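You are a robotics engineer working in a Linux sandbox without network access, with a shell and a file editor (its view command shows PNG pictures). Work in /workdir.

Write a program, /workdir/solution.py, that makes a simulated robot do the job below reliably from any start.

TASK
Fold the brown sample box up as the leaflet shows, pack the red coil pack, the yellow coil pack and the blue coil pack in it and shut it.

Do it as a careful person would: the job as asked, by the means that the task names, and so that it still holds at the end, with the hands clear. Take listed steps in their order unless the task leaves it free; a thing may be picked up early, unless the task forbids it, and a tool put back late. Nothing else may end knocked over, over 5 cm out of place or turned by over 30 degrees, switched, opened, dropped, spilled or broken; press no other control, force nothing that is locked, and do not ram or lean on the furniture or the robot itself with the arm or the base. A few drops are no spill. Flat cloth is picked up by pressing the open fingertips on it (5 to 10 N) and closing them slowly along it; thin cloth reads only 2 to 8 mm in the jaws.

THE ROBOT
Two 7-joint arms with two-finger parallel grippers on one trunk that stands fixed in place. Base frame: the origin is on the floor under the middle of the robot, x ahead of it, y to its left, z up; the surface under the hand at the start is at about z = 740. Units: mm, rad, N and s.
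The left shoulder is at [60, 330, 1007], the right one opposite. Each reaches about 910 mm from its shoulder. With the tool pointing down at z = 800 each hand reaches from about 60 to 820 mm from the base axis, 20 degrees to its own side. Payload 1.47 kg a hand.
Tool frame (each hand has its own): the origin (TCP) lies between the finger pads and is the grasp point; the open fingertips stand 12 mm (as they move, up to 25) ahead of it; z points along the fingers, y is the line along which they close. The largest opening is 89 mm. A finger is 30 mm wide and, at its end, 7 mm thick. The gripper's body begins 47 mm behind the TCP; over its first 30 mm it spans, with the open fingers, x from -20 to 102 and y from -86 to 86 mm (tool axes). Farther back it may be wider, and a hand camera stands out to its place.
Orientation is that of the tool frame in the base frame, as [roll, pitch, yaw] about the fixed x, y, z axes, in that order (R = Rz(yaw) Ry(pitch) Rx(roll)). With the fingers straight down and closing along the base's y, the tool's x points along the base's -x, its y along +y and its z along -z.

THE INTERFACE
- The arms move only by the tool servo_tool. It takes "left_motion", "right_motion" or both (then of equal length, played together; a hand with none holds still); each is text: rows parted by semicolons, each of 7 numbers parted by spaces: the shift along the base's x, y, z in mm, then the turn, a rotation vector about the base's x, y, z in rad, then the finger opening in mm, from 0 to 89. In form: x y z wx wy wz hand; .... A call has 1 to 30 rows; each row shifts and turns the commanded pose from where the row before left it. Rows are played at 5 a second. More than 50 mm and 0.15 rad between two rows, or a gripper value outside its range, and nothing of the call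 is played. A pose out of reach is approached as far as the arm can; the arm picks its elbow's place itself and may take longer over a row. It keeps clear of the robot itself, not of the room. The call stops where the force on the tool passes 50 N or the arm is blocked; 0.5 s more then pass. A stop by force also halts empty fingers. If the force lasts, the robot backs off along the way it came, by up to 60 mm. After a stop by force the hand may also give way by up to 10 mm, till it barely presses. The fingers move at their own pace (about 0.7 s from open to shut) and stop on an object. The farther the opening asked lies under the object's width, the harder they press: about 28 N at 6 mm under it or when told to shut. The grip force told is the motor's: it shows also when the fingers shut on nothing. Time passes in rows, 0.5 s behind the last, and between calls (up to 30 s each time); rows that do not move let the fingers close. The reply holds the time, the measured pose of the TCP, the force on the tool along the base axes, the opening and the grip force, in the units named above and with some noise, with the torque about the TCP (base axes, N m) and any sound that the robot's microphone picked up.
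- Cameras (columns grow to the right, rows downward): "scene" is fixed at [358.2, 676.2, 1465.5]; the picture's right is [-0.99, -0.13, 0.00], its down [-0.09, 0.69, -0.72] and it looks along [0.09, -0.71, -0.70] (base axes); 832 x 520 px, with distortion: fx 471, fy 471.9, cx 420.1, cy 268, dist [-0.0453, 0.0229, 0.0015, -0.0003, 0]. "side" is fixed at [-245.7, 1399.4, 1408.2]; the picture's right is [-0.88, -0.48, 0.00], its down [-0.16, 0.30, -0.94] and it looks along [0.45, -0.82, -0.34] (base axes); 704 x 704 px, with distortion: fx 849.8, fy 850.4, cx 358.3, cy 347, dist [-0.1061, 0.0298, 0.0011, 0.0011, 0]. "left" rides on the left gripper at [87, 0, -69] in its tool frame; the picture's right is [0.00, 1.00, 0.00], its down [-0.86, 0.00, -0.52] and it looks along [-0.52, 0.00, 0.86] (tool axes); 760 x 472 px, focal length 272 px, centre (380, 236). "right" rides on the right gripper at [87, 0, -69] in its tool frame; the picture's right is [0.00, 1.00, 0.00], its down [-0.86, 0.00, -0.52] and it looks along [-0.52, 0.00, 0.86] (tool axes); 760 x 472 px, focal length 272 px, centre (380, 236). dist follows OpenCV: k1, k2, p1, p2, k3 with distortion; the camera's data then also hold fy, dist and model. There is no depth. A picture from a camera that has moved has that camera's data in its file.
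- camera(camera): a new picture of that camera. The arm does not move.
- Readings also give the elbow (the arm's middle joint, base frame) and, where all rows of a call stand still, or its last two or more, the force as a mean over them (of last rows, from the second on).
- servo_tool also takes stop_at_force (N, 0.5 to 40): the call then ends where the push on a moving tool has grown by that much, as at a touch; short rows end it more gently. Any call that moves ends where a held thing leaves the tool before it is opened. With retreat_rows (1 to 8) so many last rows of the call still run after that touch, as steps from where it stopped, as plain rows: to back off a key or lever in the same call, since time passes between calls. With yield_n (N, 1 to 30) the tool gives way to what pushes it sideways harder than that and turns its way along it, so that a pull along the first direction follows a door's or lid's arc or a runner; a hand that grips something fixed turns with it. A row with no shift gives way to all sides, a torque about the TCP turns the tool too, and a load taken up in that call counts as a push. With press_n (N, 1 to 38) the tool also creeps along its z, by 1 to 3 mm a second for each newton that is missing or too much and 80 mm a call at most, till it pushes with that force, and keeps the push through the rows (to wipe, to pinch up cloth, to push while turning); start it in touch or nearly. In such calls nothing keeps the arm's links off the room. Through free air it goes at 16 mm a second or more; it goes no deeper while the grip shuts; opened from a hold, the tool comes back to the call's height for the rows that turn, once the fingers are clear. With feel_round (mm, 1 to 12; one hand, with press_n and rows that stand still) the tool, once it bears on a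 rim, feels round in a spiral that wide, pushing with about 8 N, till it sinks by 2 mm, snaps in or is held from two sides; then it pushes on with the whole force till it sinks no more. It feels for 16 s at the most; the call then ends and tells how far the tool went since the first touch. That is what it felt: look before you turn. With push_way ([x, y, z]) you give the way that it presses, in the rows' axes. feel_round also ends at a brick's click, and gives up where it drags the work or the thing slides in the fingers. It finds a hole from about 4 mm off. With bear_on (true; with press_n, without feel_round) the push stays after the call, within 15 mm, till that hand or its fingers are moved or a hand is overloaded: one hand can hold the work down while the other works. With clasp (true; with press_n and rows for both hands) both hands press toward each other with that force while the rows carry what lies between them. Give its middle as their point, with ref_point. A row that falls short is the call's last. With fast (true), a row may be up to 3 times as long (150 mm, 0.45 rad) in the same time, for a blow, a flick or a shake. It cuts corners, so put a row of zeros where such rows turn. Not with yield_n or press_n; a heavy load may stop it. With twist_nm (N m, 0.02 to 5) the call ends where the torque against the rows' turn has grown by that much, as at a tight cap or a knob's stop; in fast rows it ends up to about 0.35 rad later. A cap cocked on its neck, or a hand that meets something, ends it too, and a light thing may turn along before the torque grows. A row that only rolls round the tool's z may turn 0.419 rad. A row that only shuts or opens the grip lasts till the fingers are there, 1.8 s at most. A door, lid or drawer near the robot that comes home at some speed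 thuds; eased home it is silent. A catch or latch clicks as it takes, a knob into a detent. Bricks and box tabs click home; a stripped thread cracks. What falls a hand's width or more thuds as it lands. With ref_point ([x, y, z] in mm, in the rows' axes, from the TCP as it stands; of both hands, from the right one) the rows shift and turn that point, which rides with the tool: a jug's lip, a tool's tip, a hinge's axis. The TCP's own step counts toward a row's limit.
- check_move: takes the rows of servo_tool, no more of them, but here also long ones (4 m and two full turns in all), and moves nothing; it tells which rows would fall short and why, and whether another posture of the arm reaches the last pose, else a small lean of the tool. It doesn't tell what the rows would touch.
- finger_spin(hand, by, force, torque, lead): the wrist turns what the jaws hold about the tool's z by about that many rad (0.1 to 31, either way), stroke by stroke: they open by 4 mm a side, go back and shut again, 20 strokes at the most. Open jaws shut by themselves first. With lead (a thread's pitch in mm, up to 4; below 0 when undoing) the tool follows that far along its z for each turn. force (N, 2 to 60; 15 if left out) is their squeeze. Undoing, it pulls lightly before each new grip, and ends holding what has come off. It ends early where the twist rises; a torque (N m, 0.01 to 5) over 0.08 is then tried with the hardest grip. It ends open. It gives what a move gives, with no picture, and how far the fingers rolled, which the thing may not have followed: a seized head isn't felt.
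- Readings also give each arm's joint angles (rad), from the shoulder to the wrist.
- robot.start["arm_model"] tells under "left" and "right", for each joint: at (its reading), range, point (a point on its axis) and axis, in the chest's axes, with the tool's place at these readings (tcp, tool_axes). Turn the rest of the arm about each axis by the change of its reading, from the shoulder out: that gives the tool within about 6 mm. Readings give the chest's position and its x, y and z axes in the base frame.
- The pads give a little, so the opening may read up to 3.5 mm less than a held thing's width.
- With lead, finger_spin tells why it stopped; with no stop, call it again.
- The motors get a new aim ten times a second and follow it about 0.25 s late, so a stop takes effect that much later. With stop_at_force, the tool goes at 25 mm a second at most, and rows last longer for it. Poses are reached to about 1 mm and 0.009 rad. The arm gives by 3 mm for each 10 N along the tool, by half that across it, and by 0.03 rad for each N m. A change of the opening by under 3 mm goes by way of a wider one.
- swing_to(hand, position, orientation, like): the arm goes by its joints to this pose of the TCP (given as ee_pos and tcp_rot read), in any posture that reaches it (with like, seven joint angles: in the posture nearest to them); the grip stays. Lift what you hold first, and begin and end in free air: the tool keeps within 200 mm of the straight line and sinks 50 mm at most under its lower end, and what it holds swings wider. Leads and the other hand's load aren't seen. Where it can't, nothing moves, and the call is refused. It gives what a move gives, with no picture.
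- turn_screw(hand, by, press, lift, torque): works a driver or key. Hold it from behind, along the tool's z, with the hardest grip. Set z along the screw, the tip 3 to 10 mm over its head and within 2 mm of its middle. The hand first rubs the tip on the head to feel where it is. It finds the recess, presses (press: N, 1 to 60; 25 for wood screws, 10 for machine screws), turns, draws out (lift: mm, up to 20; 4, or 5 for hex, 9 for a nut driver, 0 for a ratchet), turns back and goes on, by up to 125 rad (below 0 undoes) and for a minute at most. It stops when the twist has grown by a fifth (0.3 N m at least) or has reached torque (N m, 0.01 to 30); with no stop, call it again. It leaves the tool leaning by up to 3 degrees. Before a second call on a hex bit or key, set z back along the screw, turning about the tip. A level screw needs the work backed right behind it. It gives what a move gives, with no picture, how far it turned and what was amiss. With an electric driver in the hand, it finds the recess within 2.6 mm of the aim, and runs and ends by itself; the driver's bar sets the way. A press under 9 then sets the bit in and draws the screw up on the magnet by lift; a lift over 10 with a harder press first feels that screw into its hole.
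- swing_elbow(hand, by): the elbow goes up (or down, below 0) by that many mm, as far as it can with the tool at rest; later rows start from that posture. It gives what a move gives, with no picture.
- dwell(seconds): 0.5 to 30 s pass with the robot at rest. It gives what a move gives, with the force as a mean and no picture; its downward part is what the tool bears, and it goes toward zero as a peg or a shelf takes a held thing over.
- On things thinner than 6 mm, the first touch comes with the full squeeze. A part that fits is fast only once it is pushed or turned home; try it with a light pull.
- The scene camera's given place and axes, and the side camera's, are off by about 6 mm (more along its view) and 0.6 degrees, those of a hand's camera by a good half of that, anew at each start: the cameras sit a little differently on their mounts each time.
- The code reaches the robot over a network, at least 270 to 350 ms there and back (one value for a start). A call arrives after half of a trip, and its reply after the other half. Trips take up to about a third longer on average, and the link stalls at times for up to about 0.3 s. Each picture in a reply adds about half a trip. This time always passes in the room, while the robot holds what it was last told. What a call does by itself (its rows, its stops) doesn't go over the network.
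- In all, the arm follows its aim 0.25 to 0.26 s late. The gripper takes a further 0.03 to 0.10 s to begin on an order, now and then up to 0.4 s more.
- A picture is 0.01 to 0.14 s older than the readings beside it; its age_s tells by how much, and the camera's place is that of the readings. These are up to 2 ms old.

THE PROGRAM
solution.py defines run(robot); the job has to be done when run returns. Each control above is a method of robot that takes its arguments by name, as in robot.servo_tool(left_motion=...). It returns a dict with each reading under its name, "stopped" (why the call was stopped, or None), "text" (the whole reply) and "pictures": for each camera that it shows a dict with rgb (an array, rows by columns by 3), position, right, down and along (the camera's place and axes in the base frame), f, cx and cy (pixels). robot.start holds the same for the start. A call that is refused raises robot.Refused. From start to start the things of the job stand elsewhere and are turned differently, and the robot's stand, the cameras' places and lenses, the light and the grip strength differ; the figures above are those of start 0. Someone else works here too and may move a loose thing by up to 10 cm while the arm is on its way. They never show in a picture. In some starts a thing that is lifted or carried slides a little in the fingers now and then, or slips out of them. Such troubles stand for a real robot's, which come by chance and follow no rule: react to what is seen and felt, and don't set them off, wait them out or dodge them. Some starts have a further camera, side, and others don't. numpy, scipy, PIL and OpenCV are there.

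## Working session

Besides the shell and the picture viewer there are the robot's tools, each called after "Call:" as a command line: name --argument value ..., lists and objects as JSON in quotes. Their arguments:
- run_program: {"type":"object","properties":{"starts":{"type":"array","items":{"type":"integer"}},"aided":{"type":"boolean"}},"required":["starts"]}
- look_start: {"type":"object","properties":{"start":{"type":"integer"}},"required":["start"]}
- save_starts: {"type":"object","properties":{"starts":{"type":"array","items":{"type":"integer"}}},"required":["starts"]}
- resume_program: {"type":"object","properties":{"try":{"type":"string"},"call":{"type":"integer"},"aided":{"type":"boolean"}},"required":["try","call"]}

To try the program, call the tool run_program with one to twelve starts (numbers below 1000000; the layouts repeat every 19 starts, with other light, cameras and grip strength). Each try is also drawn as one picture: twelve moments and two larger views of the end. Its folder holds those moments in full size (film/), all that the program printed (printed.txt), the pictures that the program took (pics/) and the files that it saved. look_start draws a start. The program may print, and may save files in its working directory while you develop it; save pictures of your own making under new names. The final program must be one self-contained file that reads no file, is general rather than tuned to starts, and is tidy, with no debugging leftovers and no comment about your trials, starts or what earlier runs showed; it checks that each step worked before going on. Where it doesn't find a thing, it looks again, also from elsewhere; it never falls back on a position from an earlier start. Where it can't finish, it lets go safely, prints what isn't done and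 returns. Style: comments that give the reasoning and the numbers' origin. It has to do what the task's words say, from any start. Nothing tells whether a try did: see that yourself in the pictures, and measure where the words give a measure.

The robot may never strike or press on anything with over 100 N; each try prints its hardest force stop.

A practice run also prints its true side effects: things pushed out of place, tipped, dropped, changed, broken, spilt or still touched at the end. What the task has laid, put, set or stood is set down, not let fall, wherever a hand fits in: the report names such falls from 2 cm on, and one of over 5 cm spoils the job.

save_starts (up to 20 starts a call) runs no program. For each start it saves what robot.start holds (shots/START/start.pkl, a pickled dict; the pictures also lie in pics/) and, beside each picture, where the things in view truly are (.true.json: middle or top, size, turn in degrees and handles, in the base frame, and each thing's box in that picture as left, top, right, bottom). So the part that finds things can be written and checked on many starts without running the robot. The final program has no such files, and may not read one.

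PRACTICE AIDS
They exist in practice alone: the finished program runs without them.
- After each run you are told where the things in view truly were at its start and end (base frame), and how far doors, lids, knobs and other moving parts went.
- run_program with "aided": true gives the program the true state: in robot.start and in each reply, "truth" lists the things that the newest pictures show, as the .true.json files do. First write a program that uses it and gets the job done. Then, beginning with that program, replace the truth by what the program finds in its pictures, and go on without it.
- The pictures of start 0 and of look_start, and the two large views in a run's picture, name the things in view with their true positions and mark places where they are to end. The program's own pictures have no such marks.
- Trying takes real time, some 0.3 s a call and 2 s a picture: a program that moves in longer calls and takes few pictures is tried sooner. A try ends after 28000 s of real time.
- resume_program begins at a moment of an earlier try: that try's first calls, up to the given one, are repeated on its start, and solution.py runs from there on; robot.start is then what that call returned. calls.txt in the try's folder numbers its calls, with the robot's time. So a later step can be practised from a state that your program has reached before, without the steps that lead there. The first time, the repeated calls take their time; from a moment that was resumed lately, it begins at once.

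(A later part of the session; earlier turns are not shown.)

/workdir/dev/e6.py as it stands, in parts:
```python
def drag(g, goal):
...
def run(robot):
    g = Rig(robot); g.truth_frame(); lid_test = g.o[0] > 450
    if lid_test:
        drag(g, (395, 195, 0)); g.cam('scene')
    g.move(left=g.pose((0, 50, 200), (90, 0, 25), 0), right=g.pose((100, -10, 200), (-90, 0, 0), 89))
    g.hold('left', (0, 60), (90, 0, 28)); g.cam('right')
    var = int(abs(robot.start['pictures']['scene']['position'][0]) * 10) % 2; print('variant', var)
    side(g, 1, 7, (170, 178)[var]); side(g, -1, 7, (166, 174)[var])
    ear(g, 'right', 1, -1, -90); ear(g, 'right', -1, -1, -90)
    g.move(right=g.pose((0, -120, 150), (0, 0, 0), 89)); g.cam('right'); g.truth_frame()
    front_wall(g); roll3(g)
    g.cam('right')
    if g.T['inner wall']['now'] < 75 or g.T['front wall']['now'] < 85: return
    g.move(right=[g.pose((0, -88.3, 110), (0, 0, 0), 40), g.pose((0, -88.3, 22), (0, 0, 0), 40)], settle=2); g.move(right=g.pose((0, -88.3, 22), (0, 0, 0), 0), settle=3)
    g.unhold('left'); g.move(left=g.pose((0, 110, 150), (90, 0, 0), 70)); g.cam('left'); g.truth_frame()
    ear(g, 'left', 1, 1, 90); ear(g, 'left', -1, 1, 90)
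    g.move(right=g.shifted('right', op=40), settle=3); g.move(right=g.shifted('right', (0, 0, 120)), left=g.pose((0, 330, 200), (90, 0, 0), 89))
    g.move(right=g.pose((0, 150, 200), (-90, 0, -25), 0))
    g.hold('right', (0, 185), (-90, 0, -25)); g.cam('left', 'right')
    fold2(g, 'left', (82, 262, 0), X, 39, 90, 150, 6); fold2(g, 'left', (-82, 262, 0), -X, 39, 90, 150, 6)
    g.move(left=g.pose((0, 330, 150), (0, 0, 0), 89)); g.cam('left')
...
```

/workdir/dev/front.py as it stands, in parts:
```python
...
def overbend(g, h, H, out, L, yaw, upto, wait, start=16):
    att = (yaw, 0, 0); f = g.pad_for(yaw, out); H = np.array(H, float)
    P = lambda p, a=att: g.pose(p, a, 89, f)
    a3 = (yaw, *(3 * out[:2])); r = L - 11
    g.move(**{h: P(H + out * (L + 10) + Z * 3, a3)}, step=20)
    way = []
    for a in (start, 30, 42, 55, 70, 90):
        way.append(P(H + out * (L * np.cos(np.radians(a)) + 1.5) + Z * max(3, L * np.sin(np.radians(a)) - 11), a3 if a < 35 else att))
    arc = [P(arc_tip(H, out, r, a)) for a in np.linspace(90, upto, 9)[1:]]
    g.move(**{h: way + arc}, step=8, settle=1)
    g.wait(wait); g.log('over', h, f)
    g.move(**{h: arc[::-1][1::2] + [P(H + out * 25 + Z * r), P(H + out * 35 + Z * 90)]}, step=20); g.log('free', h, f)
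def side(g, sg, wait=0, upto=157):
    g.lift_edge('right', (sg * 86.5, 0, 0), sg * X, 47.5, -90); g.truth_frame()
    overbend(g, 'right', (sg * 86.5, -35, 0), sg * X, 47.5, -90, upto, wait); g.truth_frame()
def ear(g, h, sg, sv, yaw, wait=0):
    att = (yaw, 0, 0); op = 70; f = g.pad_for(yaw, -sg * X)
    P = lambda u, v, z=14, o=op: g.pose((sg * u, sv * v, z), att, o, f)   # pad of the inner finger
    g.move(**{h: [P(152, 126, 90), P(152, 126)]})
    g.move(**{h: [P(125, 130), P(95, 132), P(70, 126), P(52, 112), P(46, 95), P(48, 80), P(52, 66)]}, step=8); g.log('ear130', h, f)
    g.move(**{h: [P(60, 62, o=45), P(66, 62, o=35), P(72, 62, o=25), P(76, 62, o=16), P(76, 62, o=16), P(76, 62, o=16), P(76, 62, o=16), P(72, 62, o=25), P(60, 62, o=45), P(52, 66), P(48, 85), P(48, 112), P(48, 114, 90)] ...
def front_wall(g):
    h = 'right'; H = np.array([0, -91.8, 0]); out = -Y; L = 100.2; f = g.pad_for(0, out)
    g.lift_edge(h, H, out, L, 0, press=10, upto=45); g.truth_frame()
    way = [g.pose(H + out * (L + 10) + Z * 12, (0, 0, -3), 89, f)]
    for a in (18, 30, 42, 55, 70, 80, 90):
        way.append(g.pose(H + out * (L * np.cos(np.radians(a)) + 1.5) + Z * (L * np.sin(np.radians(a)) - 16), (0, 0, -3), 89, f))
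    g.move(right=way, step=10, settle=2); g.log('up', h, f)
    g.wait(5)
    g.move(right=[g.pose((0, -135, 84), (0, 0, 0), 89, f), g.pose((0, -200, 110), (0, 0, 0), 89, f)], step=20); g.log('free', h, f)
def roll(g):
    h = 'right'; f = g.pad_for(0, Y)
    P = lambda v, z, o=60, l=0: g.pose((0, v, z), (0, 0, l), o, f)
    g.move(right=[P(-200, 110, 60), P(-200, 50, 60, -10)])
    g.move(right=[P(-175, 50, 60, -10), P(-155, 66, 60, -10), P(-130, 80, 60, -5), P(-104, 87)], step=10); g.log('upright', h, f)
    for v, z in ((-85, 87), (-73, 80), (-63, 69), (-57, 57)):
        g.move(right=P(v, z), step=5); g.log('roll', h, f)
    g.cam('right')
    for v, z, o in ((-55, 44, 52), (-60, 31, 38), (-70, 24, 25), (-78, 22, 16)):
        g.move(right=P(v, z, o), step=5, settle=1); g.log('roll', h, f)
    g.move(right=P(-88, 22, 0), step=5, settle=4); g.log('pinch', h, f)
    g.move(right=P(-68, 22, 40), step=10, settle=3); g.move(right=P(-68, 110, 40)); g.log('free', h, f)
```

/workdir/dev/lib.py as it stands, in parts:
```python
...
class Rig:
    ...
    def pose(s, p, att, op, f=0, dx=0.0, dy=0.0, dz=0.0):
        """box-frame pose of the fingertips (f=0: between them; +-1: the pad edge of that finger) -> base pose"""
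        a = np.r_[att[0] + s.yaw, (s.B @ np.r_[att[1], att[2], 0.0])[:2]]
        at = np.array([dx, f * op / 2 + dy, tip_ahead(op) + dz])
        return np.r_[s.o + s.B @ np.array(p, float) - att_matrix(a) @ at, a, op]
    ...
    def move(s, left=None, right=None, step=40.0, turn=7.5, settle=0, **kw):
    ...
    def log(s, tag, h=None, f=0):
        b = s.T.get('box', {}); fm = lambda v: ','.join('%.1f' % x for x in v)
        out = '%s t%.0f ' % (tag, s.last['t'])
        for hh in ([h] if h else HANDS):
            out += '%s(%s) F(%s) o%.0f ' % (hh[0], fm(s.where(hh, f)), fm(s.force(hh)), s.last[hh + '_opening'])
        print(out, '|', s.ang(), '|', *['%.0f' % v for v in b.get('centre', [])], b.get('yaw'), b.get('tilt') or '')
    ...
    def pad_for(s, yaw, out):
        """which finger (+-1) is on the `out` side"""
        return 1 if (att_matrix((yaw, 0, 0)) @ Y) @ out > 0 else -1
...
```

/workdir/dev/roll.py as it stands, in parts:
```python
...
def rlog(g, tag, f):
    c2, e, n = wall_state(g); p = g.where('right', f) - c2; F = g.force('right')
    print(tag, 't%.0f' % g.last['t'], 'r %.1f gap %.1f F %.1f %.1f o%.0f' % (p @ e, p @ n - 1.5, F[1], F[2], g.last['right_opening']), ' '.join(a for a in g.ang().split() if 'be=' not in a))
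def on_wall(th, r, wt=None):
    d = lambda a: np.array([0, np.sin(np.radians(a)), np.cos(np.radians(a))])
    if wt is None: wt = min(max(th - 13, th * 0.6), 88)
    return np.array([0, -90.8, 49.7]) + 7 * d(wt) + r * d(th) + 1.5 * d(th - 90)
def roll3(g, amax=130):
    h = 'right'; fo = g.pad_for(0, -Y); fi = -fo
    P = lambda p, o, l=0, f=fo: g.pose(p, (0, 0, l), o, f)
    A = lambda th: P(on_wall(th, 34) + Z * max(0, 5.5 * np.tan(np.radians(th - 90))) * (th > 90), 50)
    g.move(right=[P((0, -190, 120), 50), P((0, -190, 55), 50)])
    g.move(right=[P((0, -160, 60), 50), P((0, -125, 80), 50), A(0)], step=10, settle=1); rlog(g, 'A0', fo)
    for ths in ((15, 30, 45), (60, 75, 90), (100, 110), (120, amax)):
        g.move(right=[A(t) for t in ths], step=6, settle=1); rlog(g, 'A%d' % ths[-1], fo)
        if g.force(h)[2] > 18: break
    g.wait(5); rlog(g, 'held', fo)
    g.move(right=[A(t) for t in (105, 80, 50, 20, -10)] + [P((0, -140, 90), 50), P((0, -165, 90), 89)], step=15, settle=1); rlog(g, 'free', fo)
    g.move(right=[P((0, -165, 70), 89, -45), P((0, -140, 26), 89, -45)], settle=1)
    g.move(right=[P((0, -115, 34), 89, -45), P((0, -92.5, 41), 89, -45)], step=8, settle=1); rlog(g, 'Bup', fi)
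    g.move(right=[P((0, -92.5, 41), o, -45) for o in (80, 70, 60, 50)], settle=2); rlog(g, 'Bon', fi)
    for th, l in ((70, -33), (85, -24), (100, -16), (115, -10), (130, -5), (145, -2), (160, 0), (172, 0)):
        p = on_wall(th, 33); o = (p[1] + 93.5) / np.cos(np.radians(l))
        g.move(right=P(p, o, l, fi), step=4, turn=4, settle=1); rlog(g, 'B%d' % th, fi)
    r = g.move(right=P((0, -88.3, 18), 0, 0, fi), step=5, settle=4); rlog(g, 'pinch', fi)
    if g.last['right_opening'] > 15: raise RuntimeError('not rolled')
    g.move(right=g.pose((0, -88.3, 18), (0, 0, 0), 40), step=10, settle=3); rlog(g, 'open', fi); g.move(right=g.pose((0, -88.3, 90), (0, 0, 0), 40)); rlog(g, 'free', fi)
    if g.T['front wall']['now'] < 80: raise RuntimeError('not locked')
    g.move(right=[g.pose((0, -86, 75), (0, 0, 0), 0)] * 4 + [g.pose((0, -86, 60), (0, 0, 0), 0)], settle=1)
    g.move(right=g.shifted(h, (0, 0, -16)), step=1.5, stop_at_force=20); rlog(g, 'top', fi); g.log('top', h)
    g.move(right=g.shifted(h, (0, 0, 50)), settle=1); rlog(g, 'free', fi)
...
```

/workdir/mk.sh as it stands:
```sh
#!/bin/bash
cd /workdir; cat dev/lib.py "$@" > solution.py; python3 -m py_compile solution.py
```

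```bash
cd /workdir; cut -c1-200 runs/021_start0/printed.txt | grep -v -E "^ edge|^ let go|^hold|^ first"
```

```text
variant 0
 lifted t29 r(116.7,-4.8,36.3) F(9.2,-0.9,3.8) o89  | rs=48 | 400 11 741 -8.0 
over t46 r(57.0,-34.1,16.4) F(3.3,-1.8,9.5) o90  | rbe=-57 rfe=-57 rs=154 | 400 11 741 -8.0 
free t48 r(122.2,-34.9,89.9) F(-0.2,-0.2,-0.2) o89  | rbe=-27 rfe=-27 rs=90 | 400 11 741 -8.0 
 lifted t60 r(-114.8,-0.9,31.6) F(-10.4,-3.0,2.5) o90  | ls=40 rbe=-27 rfe=-27? rs=90 | 407 10 741 -7.0 
over t76 r(-52.4,-34.5,16.2) F(-2.6,-2.0,8.4) o89  | lbe=-68 lfe=-68 ls=158 rbe=-27 rfe=-27 rs=90 | 408 10 741 -6.0 
free t79 r(-121.4,-34.0,90.3) F(-0.2,0.5,0.3) o89  | lbe=-37 lfe=-37 ls=93 rbe=-27 rfe=-27? rs=90 | 408 10 741 -6.0 
ear130 t87 r(52.1,-66.5,14.6) F(-0.9,-0.7,0.7) o70  | lbe=-37 lfe=-37? ls=93 rbe=-27 rfe=138 rs=88 | 408 10 741 -6.0 
free t93 r(48.0,-114.5,90.5) F(-0.0,0.4,0.5) o70  | lbe=-37 lfe=-37? ls=93 rbe=-27 rfe=86 rs=84 | 408 10 741 -6.0 
ear130 t102 r(-51.9,-65.9,13.9) F(-1.3,0.3,-0.2) o70  | lbe=-36 lfe=139 ls=91 rbe=-27 rfe=86 rs=84 | 408 10 741 -6.0 
free t107 r(-47.2,-113.7,91.2) F(0.3,-0.2,-0.3) o70  | lbe=-36 lfe=86 ls=86 rbe=-27 rfe=86 rs=84 | 408 10 741 -6.0 
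 lifted t124 r(-0.1,-148.6,70.1) F(0.6,0.4,0.3) o89  | fw=4 iw=-1 lbe=-36 lfe=86 ls=86 rbe=-27 rfe=86 rs=84 wt=-2 | 408 11 741 -6.0 
SLIPPED
 lifted t138 r(-0.2,-157.4,71.0) F(0.1,-3.1,1.8) o89  | fw=38 iw=11 lbe=-36 lfe=86 ls=86 rbe=-27 rfe=86 rs=84 wt=12 | 408 11 741 -6.0 
up t146 r(0.3,-93.8,84.0) F(0.5,-2.1,0.1) o89  | fw=85 iw=6 lbe=-36 lfe=89 ls=86 rbe=-27 rfe=89 rs=84 wt=7 | 408 11 741 -6.0 
free t154 r(-0.6,-199.7,109.6) F(1.3,-0.7,-0.3) o89  | fw=47 iw=1 lbe=-36 lfe=86 ls=86 rbe=-27 rfe=86 rs=84 wt=1 | 408 11 741 -7.0 
A0 t159 r 33.9 gap -0.3 F -0.7 -0.7 o50 fw=88 iw=3 lfe=89 ls=86 rfe=89 rs=84 wt=4
A45 t162 r 34.1 gap -0.9 F -3.5 1.6 o51 fw=91 iw=13 lfe=96 ls=85 rfe=94 rs=84 wt=28
A90 t164 r 34.5 gap -0.6 F -1.7 3.8 o50 fw=91 iw=14 lfe=98 ls=86 rfe=98 rs=86 wt=72
A110 t166 r 34.4 gap 0.4 F -0.2 4.9 o50 fw=91 iw=17 lfe=98 ls=89 rfe=98 rs=89 wt=85
A130 t167 r 32.3 gap -0.2 F -0.5 4.9 o50 fw=91 iw=16 lfe=91 ls=90 rfe=91 rs=90 wt=98
held t173 r 32.3 gap -0.1 F 0.3 5.3 o50 fw=90 iw=16 lfe=90 ls=90 rfe=90 rs=90 wt=98
free t177 r 21.6 gap 57.5 F 0.3 0.4 o89 fw=52 iw=5 lfe=88 ls=90 rfe=88 rs=90 wt=57
Bup t182 r 72.9 gap 14.8 F -2.1 -1.8 o89 fw=90 iw=5 lfe=90 ls=90 rfe=90 rs=90 wt=56
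Bon t184 r 36.7 gap 3.3 F -1.8 0.9 o50 fw=88 iw=5 lfe=90 ls=90 rfe=90 rs=90 wt=56
B70 t186 r 34.7 gap -0.3 F -1.6 -0.1 o47 fw=89 iw=6 lfe=90 ls=90 rfe=90 rs=90 wt=66
B85 t188 r 35.0 gap -0.9 F -0.0 0.8 o46 fw=88 iw=8 lfe=90 ls=90 rfe=90 rs=90 wt=78
B100 t190 r 34.8 gap -1.0 F -0.5 1.1 o44 fw=89 iw=9 lfe=90 ls=90 rfe=90 rs=90 wt=90
B115 t191 r 33.1 gap -1.0 F -1.2 3.4 o41 fw=90 iw=12 lfe=90 ls=90 rfe=90 rs=90 wt=97
B130 t193 r 30.2 gap -1.5 F -3.1 9.2 o35 fw=90 iw=23 lfe=90 ls=90 rfe=90 rs=90 wt=98
B145 t195 r 32.7 gap -1.3 F -1.1 5.0 o31 fw=90 iw=41 lfe=90 ls=90 rfe=90 rs=90 wt=97
B160 t197 r 28.6 gap -1.2 F -3.3 9.6 o21 fw=90 iw=56 lfe=90 ls=90 rfe=90 rs=90 wt=98
B172 t198 r 28.4 gap -1.3 F -0.9 13.5 o20 fw=90 iw=60 lfe=90 ls=90 rfe=90 rs=90 wt=97
pinch t200 r 28.7 gap -1.4 F 1.9 13.8 o19 fw=89 iw=62 lfe=90 ls=90 rfe=90 rs=90 wt=97
Traceback (most recent call last):
  File "solution.py", line 265, in run
    front_wall(g); roll3(g)
                   ~~~~~^^^
  File "solution.py", line 219, in roll3
    if g.last['right_opening'] > 15: raise RuntimeError('not rolled')
                                     ^^^^^^^^^^^^^^^^^^^^^^^^^^^^^^^^
RuntimeError: not rolled
```

```bash
cd /workdir; python3 - <<'E'
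import re
s=open('dev/front.py').read()
a=s.index('def ear('); b=s.index('def front_wall')
s=s[:a]+'''def ear(g, h, sg, sv, yaw, wait=0):
    att = (yaw, 0, 0); f = g.pad_for(yaw, -sg * X)
    P = lambda u, v, o, z=14: g.pose((sg * u, sv * v, z), att, o, f)   # pad of the inner finger
    g.move(**{h: [P(150, 126, 0, 90), P(150, 126, 0)]})
    g.move(**{h: [P(125, 130, 0), P(95, 132, 25), P(70, 126, 50), P(52, 112, 65), P(46, 95, 65), P(48, 80, 60), P(52, 66, 50)]}, step=8); g.log('ear130', h, f)
    g.move(**{h: [P(52, 64, 37), P(63, 62, 26), P(74, 62, 14.5)] + [P(74, 62, 14.5)] * 3 + [P(63, 62, 26), P(52, 66, 37), P(48, 85, 41), P(48, 112, 41), P(48, 114, 41, 90)]}, step=8); g.log('free', h, f)
'''+s[b:s.index('def roll(')]
s=s.replace("[P(H + out * 25 + Z * r), P(H + out * 35 + Z * 90)]}, step=20)", "[P(H + out * 25 + Z * r), P(H + out * 30 + Z * 25), g.pose(H + Z * 25, att, 50, -f), g.pose(H + out * 1.5 + Z * 25, att, 50, -f), g.pose(H + out * 1.5 + Z * 25, att, 50, -f), g.pose(H - out * 15 + Z * 25, att, 50, -f), g.pose(H - out * 15 + Z * 90, att, 50, -f)]}, step=20)")
s=s.replace("P(H + out * 30 + Z * 25), g.pose(H + Z * 25, att, 50, -f)", "g.pose(H - out * 25 + Z * 25, att, 50, -f), g.pose(H - out * 25 + Z * 25, att, 50, -f), g.pose(H - out * 6 + Z * 25, att, 50, -f)")
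open('dev/front.py','w').write(s)
s=open('dev/roll.py').read()
a=s.index("    for th, l in ((70, -33)"); b=s.index("    g.move(right=g.pose((0, -88.3, 18), (0, 0, 0), 40)")
s=s[:a]+'''    for th, l, r in ((70, -33, 33), (85, -24, 33), (100, -16, 34), (115, -10, 36), (130, -5, 38), (142, -2, 40), (152, 0, 41)):
        p = on_wall(th, r); o = (p[1] + 93.5) / np.cos(np.radians(l))
        g.move(right=P(p, o, l, fi), step=4, turn=4, settle=1); rlog(g, 'B%d' % th, fi)
    C = lambda v, z, o: g.pose((0, v, z), (0, 0, 0), o)
    for k in range(3):
        for o, z in ((22, 13), (16, 15), (10, 17), (0, 19)):
            r = g.move(right=C(-93.5 + max(o, 10.5) / 2, z, o), step=1, settle=1); rlog(g, 'p%d' % o, fi)
        print(r['text'][-300:], [k for k in r if 'left' not in k and 'right' not in k])
        if g.last['right_opening'] < 14: break
        g.move(right=C(-80, 19, 30), settle=2); g.move(right=C(-80, 11, 30), settle=1); rlog(g, 'again', fi)
    else: raise RuntimeError('not rolled')
'''+s[b:]
open('dev/roll.py','w').write(s)
s=open('dev/e6.py').read()
s=s.replace("drag(g, (395, 195, 0))","drag(g, (420, 195, 0))")
s=s.replace("side(g, 1, 7, (170, 178)[var]); side(g, -1, 7, (166, 174)[var])","side(g, 1, 7, 167); side(g, -1, 7, 163)")
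s=s.replace("if g.T['inner wall']['now'] < 75 or","if g.T['inner wall']['now'] + g.T['wall top']['now'] < 170 or")
open('dev/e6.py','w').write(s)
E
./mk.sh dev/front.py dev/roll.py dev/e6.py; grep -n "arc\[::-1\]" dev/front.py
```

```text
15:    g.move(**{h: arc[::-1][1::2] + [P(H + out * 25 + Z * r), g.pose(H - out * 25 + Z * 25, att, 50, -f), g.pose(H - out * 25 + Z * 25, att, 50, -f), g.pose(H - out * 6 + Z * 25, att, 50, -f), g.pose(H + out * 1.5 + Z * 25, att, 50, -f), g.pose(H + out * 1.5 + Z * 25, att, 50, -f), g.pose(H - out * 15 + Z * 25, att, 50, -f), g.pose(H - out * 15 + Z * 90, att, 50, -f)]}, step=20); g.log('free', h, f)
```

Call:
run_program --starts '[0,17]' --aided true

```text
start 0: the program crashed; ended at 454 s after 171 calls; force stops 1, the hardest at 52 N; side effects: none; picture: runs/022_start0/film.png
truly, at the start (base frame, mm): brown sample box middle [401.0, 12.0, 741.0], turned -7.0 degrees; red coil pack middle [563.0, -335.0, 757.0], turned 69.0 degrees; brown sample box inside top [401.0, 13.0, 743.0], turned -7.0 degrees; yellow coil pack middle [503.0, -308.0, 757.0], turned 64.0 degrees; blue coil pack middle [442.0, -282.0, 757.0], turned 68.0 degrees; sample board middle [503.0, -308.0, 743.0], turned 67.0 degrees; brown sample box back wall middle [415.0, 126.0, 741.0], turned to -0.0 degrees (shut 90.0, open 0.0); brown sample box left side middle [291.0, 25.0, 741.0], turned to 0.0 degrees (shut 90.0, open 0.0); brown sample box right side middle [511.0, -2.0, 741.0], turned to 0.0 degrees (shut 90.0, open 0.0); brown sample box left back ear middle [305.0, 140.0, 741.0], turned to 0.0 degrees (shut 90.0, open 0.0); brown sample box front wall middle [386.0, -103.0, 741.0], turned to -0.0 degrees (shut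 90.0, open 0.0); brown sample box right back ear middle [525.0, 112.0, 741.0], turned to 0.0 degrees (shut 90.0, open 0.0); brown sample box wall top middle [383.0, -131.0, 741.0], turned to -0.0 degrees (shut 90.0, open 0.0); brown sample box left front ear middle [277.0, -91.0, 741.0], turned to -0.0 degrees (shut 90.0, open 0.0); brown sample box right front ear middle [496.0, -119.0, 741.0], turned to -0.0 degrees (shut 90.0, open 0.0); brown sample box inner wall middle [380.0, -157.0, 741.0], turned to 0.0 degrees (shut 90.0, open 0.0)
truly, at the end (base frame, mm): brown sample box middle [404.0, 14.0, 741.0], turned -8.0 degrees; red coil pack middle [563.0, -335.0, 757.0], turned 69.0 degrees; brown sample box inside top [405.0, 15.0, 743.0], turned -8.0 degrees; yellow coil pack middle [503.0, -308.0, 757.0], turned 64.0 degrees; blue coil pack middle [442.0, -282.0, 757.0], turned 68.0 degrees; brown sample box front wall middle [391.0, -77.0, 766.0], turned to 89.5 degrees (shut 90.0, open 0.0); brown sample box wall top middle [391.0, -74.0, 790.0], turned to 79.4 degrees (shut 90.0, open 0.0); brown sample box inner wall middle [392.0, -70.0, 767.0], turned to 99.6 degrees (shut 90.0, open 0.0); brown sample box right front ear middle [449.0, -82.0, 766.0], turned to 89.6 degrees (shut 90.0, open 0.0); brown sample box left front ear middle [335.0, -65.0, 766.0], turned to 89.6 degrees (shut 90.0, open 0.0); brown sample box right side middle [490.0, 1.0, 766.0], turned to 89.0 degrees (shut 90.0, open 0.0); brown sample box left side middle [319.0, 27.0, 766.0], turned to 89.8 degrees (shut 90.0, open 0.0); brown sample box right back ear middle [477.0, 95.0, 766.0], turned to 84.0 degrees (shut 90.0, open 0.0); brown sample box left back ear middle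 [359.0, 112.0, 766.0], turned to 84.7 degrees (shut 90.0, open 0.0); brown sample box back wall middle [421.0, 128.0, 744.0], turned to 7.1 degrees (shut 90.0, open 0.0); sample board middle [503.0, -308.0, 743.0], turned 67.0 degrees
truly, parts that move: brown sample box back wall turns from 90 (shut) to 0 (open) degrees: -0 at the start, -0.2 to 7.1 on the way, 7.1 at the end; brown sample box left side turns from 90 (shut) to 0 (open) degrees: 0 at the start, 0 to 153.2 on the way, 89.8 at the end; brown sample box right side turns from 90 (shut) to 0 (open) degrees: 0 at the start, 0 to 149.4 on the way, 89 at the end; brown sample box left back ear turns from 90 (shut) to 0 (open) degrees: 0 at the start, -53.6 to 138.6 on the way, 84.7 at the end; brown sample box front wall turns from 90 (shut) to 0 (open) degrees: -0 at the start, -0 to 90.7 on the way, 89.5 at the end; brown sample box right back ear turns from 90 (shut) to 0 (open) degrees: 0 at the start, -38.7 to 138.4 on the way, 84 at the end; brown sample box wall top turns from 90 (shut) to 0 (open) degrees: -0 at the start, -1.6 to 98.5 on the way, 79.4 at the end; brown sample box left front ear turns from 90 (shut) to 0 (open) degrees: -0 at the start, -53.7 to 140.2 on the way, 89.6 at the end
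0.3 -0.1 -0.1] Fr [-0.4 -0.1 -0.2] bw=7 fw=90 iw=100 lbe=85 llw=80? ls=90 lid=-2? lf=103? rbe=84 rlw=82? rs=89 wt=79 [404.0, 14.0, 741.0] 0
c35 t440 [ -0.7  11.2 165. ] F [ 0.5 -0.4  0.2] Fr [-0.3  0.6  0. ] bw=7 fw=90 iw=100 lbe=85 llw=80? ls=90 lid=-2? lf=103? rbe=84 rlw=82? rs=89 wt=79 [404.0, 14.0, 741.0] 0
c50 t442 [ -0.4 -16.6 141.2] F [-0.3  0.3  0.3] Fr [-0.4 -0.7  0.2] bw=7 fw=90 iw=100 lbe=85 llw=80? ls=90 lid=-2? lf=103? rbe=84 rlw=82? rs=89 wt=79 [404.0, 14.0, 741.0] 0
c60 t444 [ 1.000e-01 -2.900e+01  1.222e+02] F [0.1 1.5 2.9] Fr [ 0.1 -1.4 -3. ] bw=7 fw=90 iw=100 lbe=85 llw=80? ls=90 lid=-2? lf=103? rbe=84 rlw=82? rs=89 wt=79 [404.0, 14.0, 741.0] 0
c68 t447 [  1.4 -38.7 111.6] F [-3.4  7.9 16.1] Fr [  3.7  -7.5 -15.1] bw=7 fw=90 iw=100 lbe=85 llw=80? ls=90 lid=-2? lf=103? rbe=84 rlw=82? rs=89 wt=79 [404.0, 14.0, 741.0] 0
c74 t448 [  4.2 -44.7 104. ] F [-6.4 13.6 27.2] Fr [  7.2 -13.1 -27. ] bw=7 fw=90 iw=100 lbe=85 llw=80? ls=90 lid=-2? lf=103? rbe=84 rlw=82? rs=89 wt=79 [404.0, 14.0, 741.0] 0
c78 t450 [  5.2 -47.7  99.3] F [-9.7 15.5 34.9] Fr [  9.8 -15.2 -35.1] bw=7 fw=90 iw=100 lbe=85 llw=80? ls=90 lid=-2? lf=103? rbe=84 rlw=82? rs=89 wt=79 [404.0, 14.0, 741.0] 0
c82 t452 [  7.4 -49.7  94.5] F [-12.3  18.   43.9] Fr [ 12.2 -16.8 -43.9] bw=7 fw=90 iw=100 lbe=85 llw=80? ls=90 lid=-2? lf=103? rbe=84 rlw=82? rs=89 wt=79 [404.0, 14.0, 741.0] 0
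   ! stopped in row 2 (left hand): the force on the tool passed its limit at 52 N (the readings are from after the stop) (hand on the other arm); the commanded pose is now the measured one
FORCE t454 l(6.2,-88.9,102.0) F(-0.3,1.0,1.5) o82 r(1.5,-113.1,22.5) F(0.1,-1.2,-0.5) o0  | bw=7 fw=90 iw=100 lbe=85 lfe=90 llw=80? ls=90 lid=-2? lf=103? rbe=84 rfe=90 rlw=82? rs=89 wt=79 | 404 14 741 -8.0 
Traceback (most recent call last):
  File "solution.py", line 287, in run
    g.move(left=P(lid_pt(91, l - 1, 140), 70), step=8, settle=1); lid_log(g, 'c%d' % l, h, f)
    ~~~~~~^^^^^^^^^^^^^^^^^^^^^^^^^^^^^^^^^^^^^^^^^^^^^^^^^^^^^^
  File "solution.py", line 76, in move
    if r['stopped'] and 'passed its limit' in r['text']: s.log('FORCE'); raise RuntimeError('force stop')
                                                                         ^^^^^^^^^^^^^^^^^^^^^^^^^^^^^^^^
RuntimeError: force stop

start 17: the program crashed; ended at 455 s after 182 calls; force stops 1, the hardest at 52 N; side effects: none; picture: runs/022_start17/film.png
truly, at the start (base frame, mm): brown sample box middle [491.0, 174.0, 741.0], turned 14.0 degrees; red coil pack middle [554.0, -221.0, 757.0], turned 72.0 degrees; brown sample box inside top [491.0, 175.0, 743.0], turned 14.0 degrees; yellow coil pack middle [491.0, -198.0, 757.0], turned 67.0 degrees; blue coil pack middle [429.0, -176.0, 757.0], turned 71.0 degrees; sample board middle [491.0, -198.0, 743.0], turned 70.0 degrees; brown sample box left side middle [384.0, 148.0, 741.0], turned to 0.0 degrees (shut 90.0, open 0.0); brown sample box front wall middle [518.0, 61.0, 741.0], turned to -0.0 degrees (shut 90.0, open 0.0); brown sample box left front ear middle [411.0, 34.0, 741.0], turned to -0.0 degrees (shut 90.0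, open 0.0); brown sample box wall top middle [525.0, 35.0, 741.0], turned to -0.0 degrees (shut 90.0, open 0.0); brown sample box inner wall middle [531.0, 8.0, 741.0], turned to 0.0 degrees (shut 90.0, open 0.0); brown sample box left back ear middle [357.0, 260.0, 741.0], turned to 0.0 degrees (shut 90.0, open 0.0); brown sample box back wall middle [464.0, 286.0, 741.0], turned to -0.0 degrees (shut 90.0, open 0.0); brown sample box right side middle [599.0, 200.0, 741.0], turned to 0.0 degrees (shut 90.0, open 0.0); brown sample box right front ear middle [626.0, 85.0, 741.0], turned to -0.0 degrees (shut 90.0, open 0.0); brown sample box right back ear middle [572.0, 312.0, 741.0], turned to 0.0 degrees (shut 90.0, open 0.0)
truly, at the end (base frame, mm): brown sample box middle [421.0, 197.0, 741.0], turned -1.0 degrees; red coil pack middle [554.0, -221.0, 757.0], turned 72.0 degrees; brown sample box inside top [421.0, 198.0, 743.0], turned -1.0 degrees; yellow coil pack middle [491.0, -198.0, 757.0], turned 67.0 degrees; blue coil pack middle [429.0, -176.0, 757.0], turned 71.0 degrees; brown sample box front wall middle [420.0, 105.0, 766.0], turned to 89.4 degrees (shut 90.0, open 0.0); brown sample box wall top middle [420.0, 108.0, 790.0], turned to 84.7 degrees (shut 90.0, open 0.0); brown sample box inner wall middle [420.0, 112.0, 766.0], turned to 94.4 degrees (shut 90.0, open 0.0); brown sample box right front ear middle [478.0, 108.0, 766.0], turned to 89.6 degrees (shut 90.0, open 0.0); brown sample box left front ear middle [363.0, 109.0, 766.0], turned to 89.6 degrees (shut 90.0, open 0.0); brown sample box right side middle [508.0, 196.0, 766.0], turned to 89.3 degrees (shut 90.0, open 0.0); brown sample box left side middle [334.0, 198.0, 766.0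], turned to 89.3 degrees (shut 90.0, open 0.0); brown sample box right back ear middle [482.0, 287.0, 766.0], turned to 83.9 degrees (shut 90.0, open 0.0); brown sample box left back ear middle [362.0, 289.0, 766.0], turned to 83.2 degrees (shut 90.0, open 0.0); brown sample box back wall middle [423.0, 312.0, 744.0], turned to 6.8 degrees (shut 90.0, open 0.0); sample board middle [491.0, -198.0, 743.0], turned 70.0 degrees
truly, parts that move: brown sample box left side turns from 90 (shut) to 0 (open) degrees: 0 at the start, 0 to 149 on the way, 89.3 at the end; brown sample box front wall turns from 90 (shut) to 0 (open) degrees: -0 at the start, -0 to 90.8 on the way, 89.4 at the end; brown sample box left front ear turns from 90 (shut) to 0 (open) degrees: -0 at the start, -37.6 to 136.6 on the way, 89.6 at the end; brown sample box wall top turns from 90 (shut) to 0 (open) degrees: -0 at the start, -0 to 97.9 on the way, 84.7 at the end; brown sample box inner wall turns from 90 (shut) to 0 (open) degrees: 0 at the start, 0 to 108.8 on the way, 94.4 at the end; brown sample box left back ear turns from 90 (shut) to 0 (open) degrees: 0 at the start, -37.6 to 137.6 on the way, 83.2 at the end; brown sample box back wall turns from 90 (shut) to 0 (open) degrees: -0 at the start, -0.2 to 6.8 on the way, 6.8 at the end; brown sample box right side turns from 90 (shut) to 0 (open) degrees: 0 at the start, 0 to 146.7 on the way, 89.3 at the end
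.2  10.8 166.9] F [-1.   0.1  0.4] Fr [-0.9  0.8  1.1] bw=7 fw=89 iw=94 lbe=83 llw=80? ls=89 lid=-2? lf=103? rbe=84 rlw=82? rs=89 wt=85 [421.0, 197.0, 741.0] 0
c50 t442 [ -0.4 -16.9 141.5] F [-0.1  0.1 -0.4] Fr [0.3 0.4 0.3] bw=7 fw=89 iw=94 lbe=83 llw=80? ls=89 lid=-2? lf=103? rbe=84 rlw=82? rs=89 wt=85 [421.0, 197.0, 741.0] 0
c60 t444 [ -0.2 -29.7 124.1] F [1.1 2.5 3.5] Fr [ 0.1 -1.3 -3.6] bw=7 fw=89 iw=94 lbe=83 llw=80? ls=89 lid=-2? lf=103? rbe=84 rlw=82? rs=89 wt=85 [421.0, 197.0, 741.0] 0
c68 t446 [  3.3 -38.3 110.7] F [-2.   6.9 13.4] Fr [  2.4  -8.5 -14.2] bw=7 fw=89 iw=94 lbe=83 llw=80? ls=89 lid=-2? lf=103? rbe=84 rlw=82? rs=89 wt=85 [421.0, 197.0, 741.0] 0
c74 t448 [  6.1 -42.  101.9] F [-5.2 11.5 21.8] Fr [  5.3 -12.  -21.9] bw=7 fw=89 iw=94 lbe=83 llw=80? ls=89 lid=-2? lf=103? rbe=84 rlw=82? rs=89 wt=85 [421.0, 197.0, 741.0] 0
c78 t449 [  7.1 -45.8  96.2] F [-6.  13.3 28.3] Fr [  5.4 -13.3 -28.7] bw=7 fw=89 iw=94 lbe=83 llw=80? ls=89 lid=-2? lf=103? rbe=84 rlw=82? rs=89 wt=85 [421.0, 197.0, 741.0] 0
c82 t452 [  7.8 -47.6  90. ] F [-6.7 14.9 36.5] Fr [  6.8 -14.1 -36. ] bw=7 fw=89 iw=94 lbe=83 llw=80? ls=89 lid=-2? lf=103? rbe=84 rlw=82? rs=89 wt=85 [421.0, 197.0, 741.0] 0
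c86 t453 [  9.8 -49.2  84.2] F [-9.7 15.2 43.8] Fr [  9.6 -15.6 -44.5] bw=7 fw=89 iw=94 lbe=83 llw=80? ls=89 lid=-2? lf=103? rbe=84 rlw=82? rs=89 wt=85 [421.0, 197.0, 741.0] 0
   ! stopped in row 2 (left hand): the force on the tool passed its limit at 52 N (the readings are from after the stop) (hand on the other arm); the commanded pose is now the measured one
FORCE t455 l(7.3,-85.3,78.4) F(2.3,4.5,3.0) o88 r(1.3,-120.3,4.1) F(-4.7,-7.2,-4.6) o0  | bw=7 fw=89 iw=94 lbe=83 lfe=90 llw=80? ls=89 lid=-2? lf=103? rbe=84 rfe=90 rlw=82? rs=89 wt=85 | 421 197 741 -1.0 
Traceback (most recent call last):
  File "solution.py", line 287, in run
    g.move(left=P(lid_pt(91, l - 1, 140), 70), step=8, settle=1); lid_log(g, 'c%d' % l, h, f)
    ~~~~~~^^^^^^^^^^^^^^^^^^^^^^^^^^^^^^^^^^^^^^^^^^^^^^^^^^^^^^
  File "solution.py", line 76, in move
    if r['stopped'] and 'passed its limit' in r['text']: s.log('FORCE'); raise RuntimeError('force stop')
                                                                         ^^^^^^^^^^^^^^^^^^^^^^^^^^^^^^^^
RuntimeError: force stop
```

```bash
cd /workdir; cut -c1-230 runs/022_start0/printed.txt | grep -v -E "^ edge|^ let go|^hold|^ first|^c[0-9]" | sed -n '12,90p'
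```

```text
 lifted t125 r(-0.8,-151.7,70.4) F(0.0,-0.3,0.6) o89  | fw=4 iw=-1 lbe=-27 lfe=85 ls=88 rbe=-17 rfe=85 rs=88 wt=-2 | 407 11 741 -7.0 
SLIPPED
 lifted t139 r(0.4,-155.8,71.4) F(-0.3,-3.5,2.8) o89  | fw=40 iw=10 lbe=-27 lfe=85 ls=88 rbe=-17 rfe=85 rs=88 wt=11 | 407 11 741 -7.0 
up t147 r(0.1,-93.2,83.4) F(0.3,-0.9,0.5) o89  | fw=85 iw=6 lbe=-27 lfe=89 ls=87 rbe=-17 rfe=89 rs=87 wt=7 | 407 11 741 -7.0 
free t155 r(-0.3,-198.8,108.3) F(-0.3,1.8,0.2) o89  | fw=47 iw=1 lbe=-27 lfe=85 ls=87 rbe=-17 rfe=85 rs=87 wt=1 | 407 11 741 -7.0 
A0 t161 r 33.5 gap -0.2 F -0.6 -0.1 o50 fw=88 iw=3 lfe=89 ls=86 rfe=89 rs=86 wt=4
A45 t163 r 33.9 gap -1.1 F -4.7 0.5 o51 fw=91 iw=13 lfe=90 ls=86 rfe=91 rs=86 wt=29
A90 t165 r 34.8 gap -0.5 F -2.4 4.6 o50 fw=91 iw=13 lfe=94 ls=88 rfe=95 rs=87 wt=74
A110 t167 r 34.7 gap 0.8 F -1.7 4.1 o50 fw=91 iw=13 lfe=94 ls=89 rfe=94 rs=89 wt=90
A130 t168 r 31.9 gap -0.7 F -1.2 6.7 o51 fw=91 iw=15 lfe=94 ls=91 rfe=94 rs=91 wt=98
held t174 r 31.9 gap -0.9 F -0.0 6.3 o51 fw=91 iw=15 lfe=91 ls=91 rfe=91 rs=91 wt=98
free t178 r 30.9 gap 51.9 F 0.0 -0.3 o89 fw=49 iw=1 lfe=87 ls=90 rfe=85 rs=88 wt=56
Bup t183 r 74.0 gap 7.9 F -3.0 -1.5 o89 fw=89 iw=1 lfe=90 ls=90 rfe=90 rs=87 wt=56
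Bon t185 r 37.1 gap 0.2 F -1.7 -0.3 o51 fw=89 iw=1 lfe=90 ls=90 rfe=90 rs=87 wt=56
B70 t188 r 35.1 gap -0.5 F -2.5 0.2 o47 fw=88 iw=3 lfe=90 ls=90 rfe=89 rs=87 wt=70
B85 t189 r 35.6 gap -0.7 F -1.3 0.7 o47 fw=89 iw=4 lfe=90 ls=90 rfe=91 rs=88 wt=80
B100 t191 r 35.4 gap -1.0 F -0.4 2.2 o45 fw=89 iw=6 lfe=90 ls=90 rfe=90 rs=89 wt=92
B115 t193 r 36.4 gap -1.3 F 0.2 2.9 o44 fw=90 iw=12 lfe=90 ls=90 rfe=90 rs=90 wt=98
   ! stopped in row 3 (right hand): the held thing left the tool; the commanded pose is now the measured one
B130 t194 r 36.9 gap -1.1 F -0.8 2.8 o41 fw=90 iw=23 lfe=90 ls=90 rfe=90 rs=90 wt=98
   ! stopped in row 4 (right hand): the held thing left the tool; the commanded pose is now the measured one
B142 t196 r 36.6 gap -1.3 F 4.4 1.6 o37 fw=90 iw=33 lfe=90 ls=90 rfe=90 rs=90 wt=97
   ! stopped in row 4 (right hand): the held thing left the tool; the commanded pose is now the measured one
B152 t198 r 38.1 gap -0.9 F 1.1 2.7 o34 fw=90 iw=44 lfe=90 ls=90 rfe=90 rs=90 wt=97
p22 t200 r 34.9 gap -1.0 F 0.5 8.8 o23 fw=90 iw=59 lfe=90 ls=90 rfe=90 rs=90 wt=98
p16 t203 r 34.7 gap -1.3 F 5.7 2.9 o21 fw=89 iw=64 lfe=90 ls=90 rfe=90 rs=90 wt=96
p10 t205 r 35.0 gap -1.3 F 9.2 -0.9 o20 fw=89 iw=74 lfe=90 ls=90 rfe=90 rs=90 wt=88
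p0 t206 r 34.2 gap -1.3 F 8.5 0.3 o19 bw=1 fw=89 iw=79 lfe=90 ls=90 lid=-1 rfe=90 rs=90 wt=85
sp_force: 19.8
right_joint angles: [0.33, 0.195, 0.305, 2.428, -0.094, 0.517, 0.831]
right_elbow: [153.4, -282.9, 1286.3]
right joints allow a turn about the tool's z of: [2.269, -4.538]
chest position: [-0.2, 0.2, 1006.9]
chest axes: [[1.0, 0.0, 0.0004], [0.0, 1.0, -0.0001], [-0.0004, 0.0001, 1.0]] ['stopped', 'text', 't', 'chest position', 'chest axes', 'truth', 'pictures']
again t209 r 44.3 gap -2.0 F 1.3 1.6 o29 fw=88 iw=64 lfe=90 ls=90 lid=-1 rfe=90 rs=90 wt=90
p22 t211 r 40.0 gap -1.5 F 0.9 -0.8 o23 fw=89 iw=69 lfe=90 ls=90 rfe=90 rs=90 wt=92
p16 t214 r 38.1 gap -1.0 F 3.6 -3.6 o19 bw=1 fw=89 iw=83 lfe=90 ls=90 rfe=90 rs=89 wt=83
p10 t216 r 37.0 gap -1.2 F 5.0 -4.5 o13 bw=1 fw=89 iw=104 lfe=90 ls=90 rfe=90 rs=89 wt=70
p0 t217 r 36.0 gap -1.3 F 0.9 -4.7 o9 bw=1 fw=90 iw=109 lfe=90 ls=90 rfe=90 rs=89 wt=71
sp_force: 28.6
right_joint angles: [0.34, 0.201, 0.295, 2.421, -0.12, 0.539, 0.852]
right_elbow: [157.6, -282.7, 1280.5]
right joints allow a turn about the tool's z of: [2.269, -4.538]
chest position: [-0.2, -0.0, 1006.9]
chest axes: [[1.0, 0.0, 0.0004], [0.0, 1.0, 0.0001], [-0.0004, -0.0001, 1.0]] ['stopped', 'text', 't', 'chest position', 'chest axes', 'truth', 'pictures']
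open t219 r 34.7 gap 14.0 F 0.2 -0.2 o40 fw=90 iw=108 lfe=90 ls=90 rfe=90 rs=89 wt=70
free t221 r -35.8 gap 15.6 F 0.3 -0.2 o40 fw=90 iw=108 lfe=90 ls=90 rfe=90 rs=89 wt=70
top t226 r -0.9 gap -2.7 F -1.2 2.6 o0 fw=90 iw=108 lfe=90 ls=90 rfe=90 rs=89 wt=70
top t226 r(0.4,-86.8,53.0) F(-1.5,-1.2,2.6) o0  | fw=90 iw=108 lbe=-27 lfe=90 ls=90 rbe=-17 rfe=90 rs=89 wt=70 | 406 10 741 -7.0 
free t228 r -51.0 gap -0.4 F -0.1 0.4 o0 fw=90 iw=108 lfe=90 ls=90 rfe=90 rs=89 wt=70
ear130 t245 l(52.8,65.6,13.8) F(-1.1,-0.0,-0.6) o50  | fw=90 iw=109 lbe=-27? lfe=90 ls=90 rbe=138 rfe=90 rs=89 wt=71 | 406 12 742 -6.0 
free t251 l(47.9,113.6,90.0) F(0.0,0.0,-0.2) o41  | fw=90 iw=109 lbe=-27? lfe=90 ls=90 rbe=84 rfe=90 rs=90 wt=71 | 405 13 742 -6.0 
ear130 t260 l(-51.7,65.0,14.1) F(0.4,0.8,0.1) o50  | fw=90 iw=109 lbe=139 lfe=90 ls=90 rbe=84 rfe=90 rs=90 wt=71 | 405 13 742 -6.0 
free t266 l(-48.2,114.2,90.3) F(-0.4,-0.2,0.2) o42  | fw=90 iw=109 lbe=85 lfe=90 ls=90 rbe=84 rfe=90 rs=90 wt=71 | 405 13 742 -6.0 
 lifted t297 l(107.4,263.1,30.6) F(9.2,1.2,3.5) o89  | fw=90? iw=101 lbe=85 lfe=90? ls=90 rbe=84 rfe=90? rlw=50 rs=89 wt=77? | 407 15 742 -6.0 
over t311 l(59.9,262.4,21.2) F(1.2,-0.7,4.5) o40  | fw=90? iw=101 lbe=85 lfe=90? ls=90 rbe=84 rfe=90? rlw=140 rs=89 wt=78 | 408 15 742 -6.0 
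free t314 l(96.2,261.5,90.5) F(0.5,0.2,-0.9) o39  | fw=90? iw=101 lbe=85 lfe=90? ls=90 rbe=84 rfe=90? rlw=82 rs=89 wt=78? | 408 15 742 -6.0 
 lifted t325 l(-108.2,264.8,23.3) F(-13.7,4.2,1.6) o89  | fw=90? iw=101 lbe=85 lfe=90? llw=35 ls=90 rbe=84 rfe=90? rlw=82 rs=89 wt=78 | 408 15 742 -7.0 
over t340 l(-57.0,261.6,19.5) F(-1.1,-1.7,5.0) o40  | fw=90? iw=101 lbe=85 lfe=90? llw=137 ls=90 rbe=84 rfe=90? rlw=82 rs=89 wt=78 | 408 15 742 -8.0 
free t342 l(-95.6,261.4,90.3) F(-0.8,-0.2,-0.3) o40  | fw=90? iw=101 lbe=85 lfe=90? llw=81 ls=90 rbe=84 rfe=90? rlw=82 rs=89 wt=78 | 408 15 742 -8.0 
 lifted t356 l(-0.1,341.6,26.0) F(-3.5,11.8,4.7) o89  | fw=90? iw=101 lbe=85 lfe=90? llw=81 ls=90 lf=40 rbe=84 rfe=90? rlw=82 rs=89 wt=78 | 408 15 742 -8.0 
over t373 l(-0.5,286.3,6.0) F(-2.2,1.0,4.4) o40  | fw=90? iw=101 lbe=85 lfe=90? llw=81 ls=90 lf=172 rbe=84 rfe=90? rlw=82 rs=89 wt=78 | 408 15 742 -8.0 
free t375 l(-0.8,327.1,90.2) F(-0.1,0.4,-0.6) o40  | fw=90? iw=101 lbe=85 lfe=90? llw=81 ls=90 lf=103 rbe=84 rfe=90? rlw=82 rs=89 wt=78 | 407 15 742 -8.0 
wing t396 [ 82.4 265.9  15.4] F [-1.   0.1  0.6] Fr [ 1.4  0.8 -0.6] fw=90 iw=101 lbe=85? llw=80 ls=90 lf=103 rbe=84? rlw=90 rs=89 wt=79 [405.0, 14.0, 742.0] 0
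   ! heard: click, click
raised t402 [ 82.5 217.3 126. ] F [ 0.1  2.5 -1.1] Fr [ 0.5 -3.2  0.8] fw=90 iw=101 lbe=85? llw=80? ls=90 lid=7 lf=103 rbe=84 rlw=89 rs=89 wt=79 [405.0, 13.0, 744.0] 1
free t407 [ 82.2 250.3 165.1] F [-0.4 -0.3 -1.4] Fr [ 0.  -0.1  0.2] fw=90 iw=101 lbe=85 llw=80? ls=90 lid=-2? lf=103 rbe=84 rlw=82 rs=89 wt=79 [405.0, 14.0, 742.0] 0
up t417 [ -1.3  99.4 204.9] F [-0.3 -0.6  0.3] Fr [-0.1  0.1 -0.2] bw=7 fw=90 iw=101 lbe=85 llw=80? ls=90 lid=-2? lf=103? rbe=84 rlw=82? rs=89 wt=79 [405.0, 14.0, 742.0] 0
   ! left hand out of reach, approached as far as the arm can: row 3 (row 3: the arm would meet the other arm; short by 4.0 mm and 0.0 rad)
up t425 [ -1.1  66.3 202.4] F [-0.8  0.4 -0.3] Fr [0.7 0.3 0. ] bw=7 fw=90 iw=101 lbe=85 llw=80? ls=90 lid=-2? lf=103? rbe=84 rlw=82? rs=89 wt=79 [405.0, 14.0, 742.0] 0
free t428 [-1.000e-01  2.907e+02  1.500e+02] F [0.8 0.6 0.4] Fr [-0.6 -0.6  0. ] bw=7? fw=90 iw=101 lbe=85? llw=80 ls=90 lid=-2 lf=103 rbe=84? rlw=82 rs=89 wt=79 [405.0, 14.0, 742.0] 0
   ! stopped in row 2 (left hand): the force on the tool passed its limit at 52 N (the readings are from after the stop) (hand on the other arm); the commanded pose is now the measured one
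FORCE t454 l(6.2,-88.9,102.0) F(-0.3,1.0,1.5) o82 r(1.5,-113.1,22.5) F(0.1,-1.2,-0.5) o0  | bw=7 fw=90 iw=100 lbe=85 lfe=90 llw=80? ls=90 lid=-2? lf=103? rbe=84 rfe=90 rlw=82? rs=89 wt=79 | 404 14 741 -8.0 
Traceback (most recent call last):
  File "solution.py", line 287, in run
```

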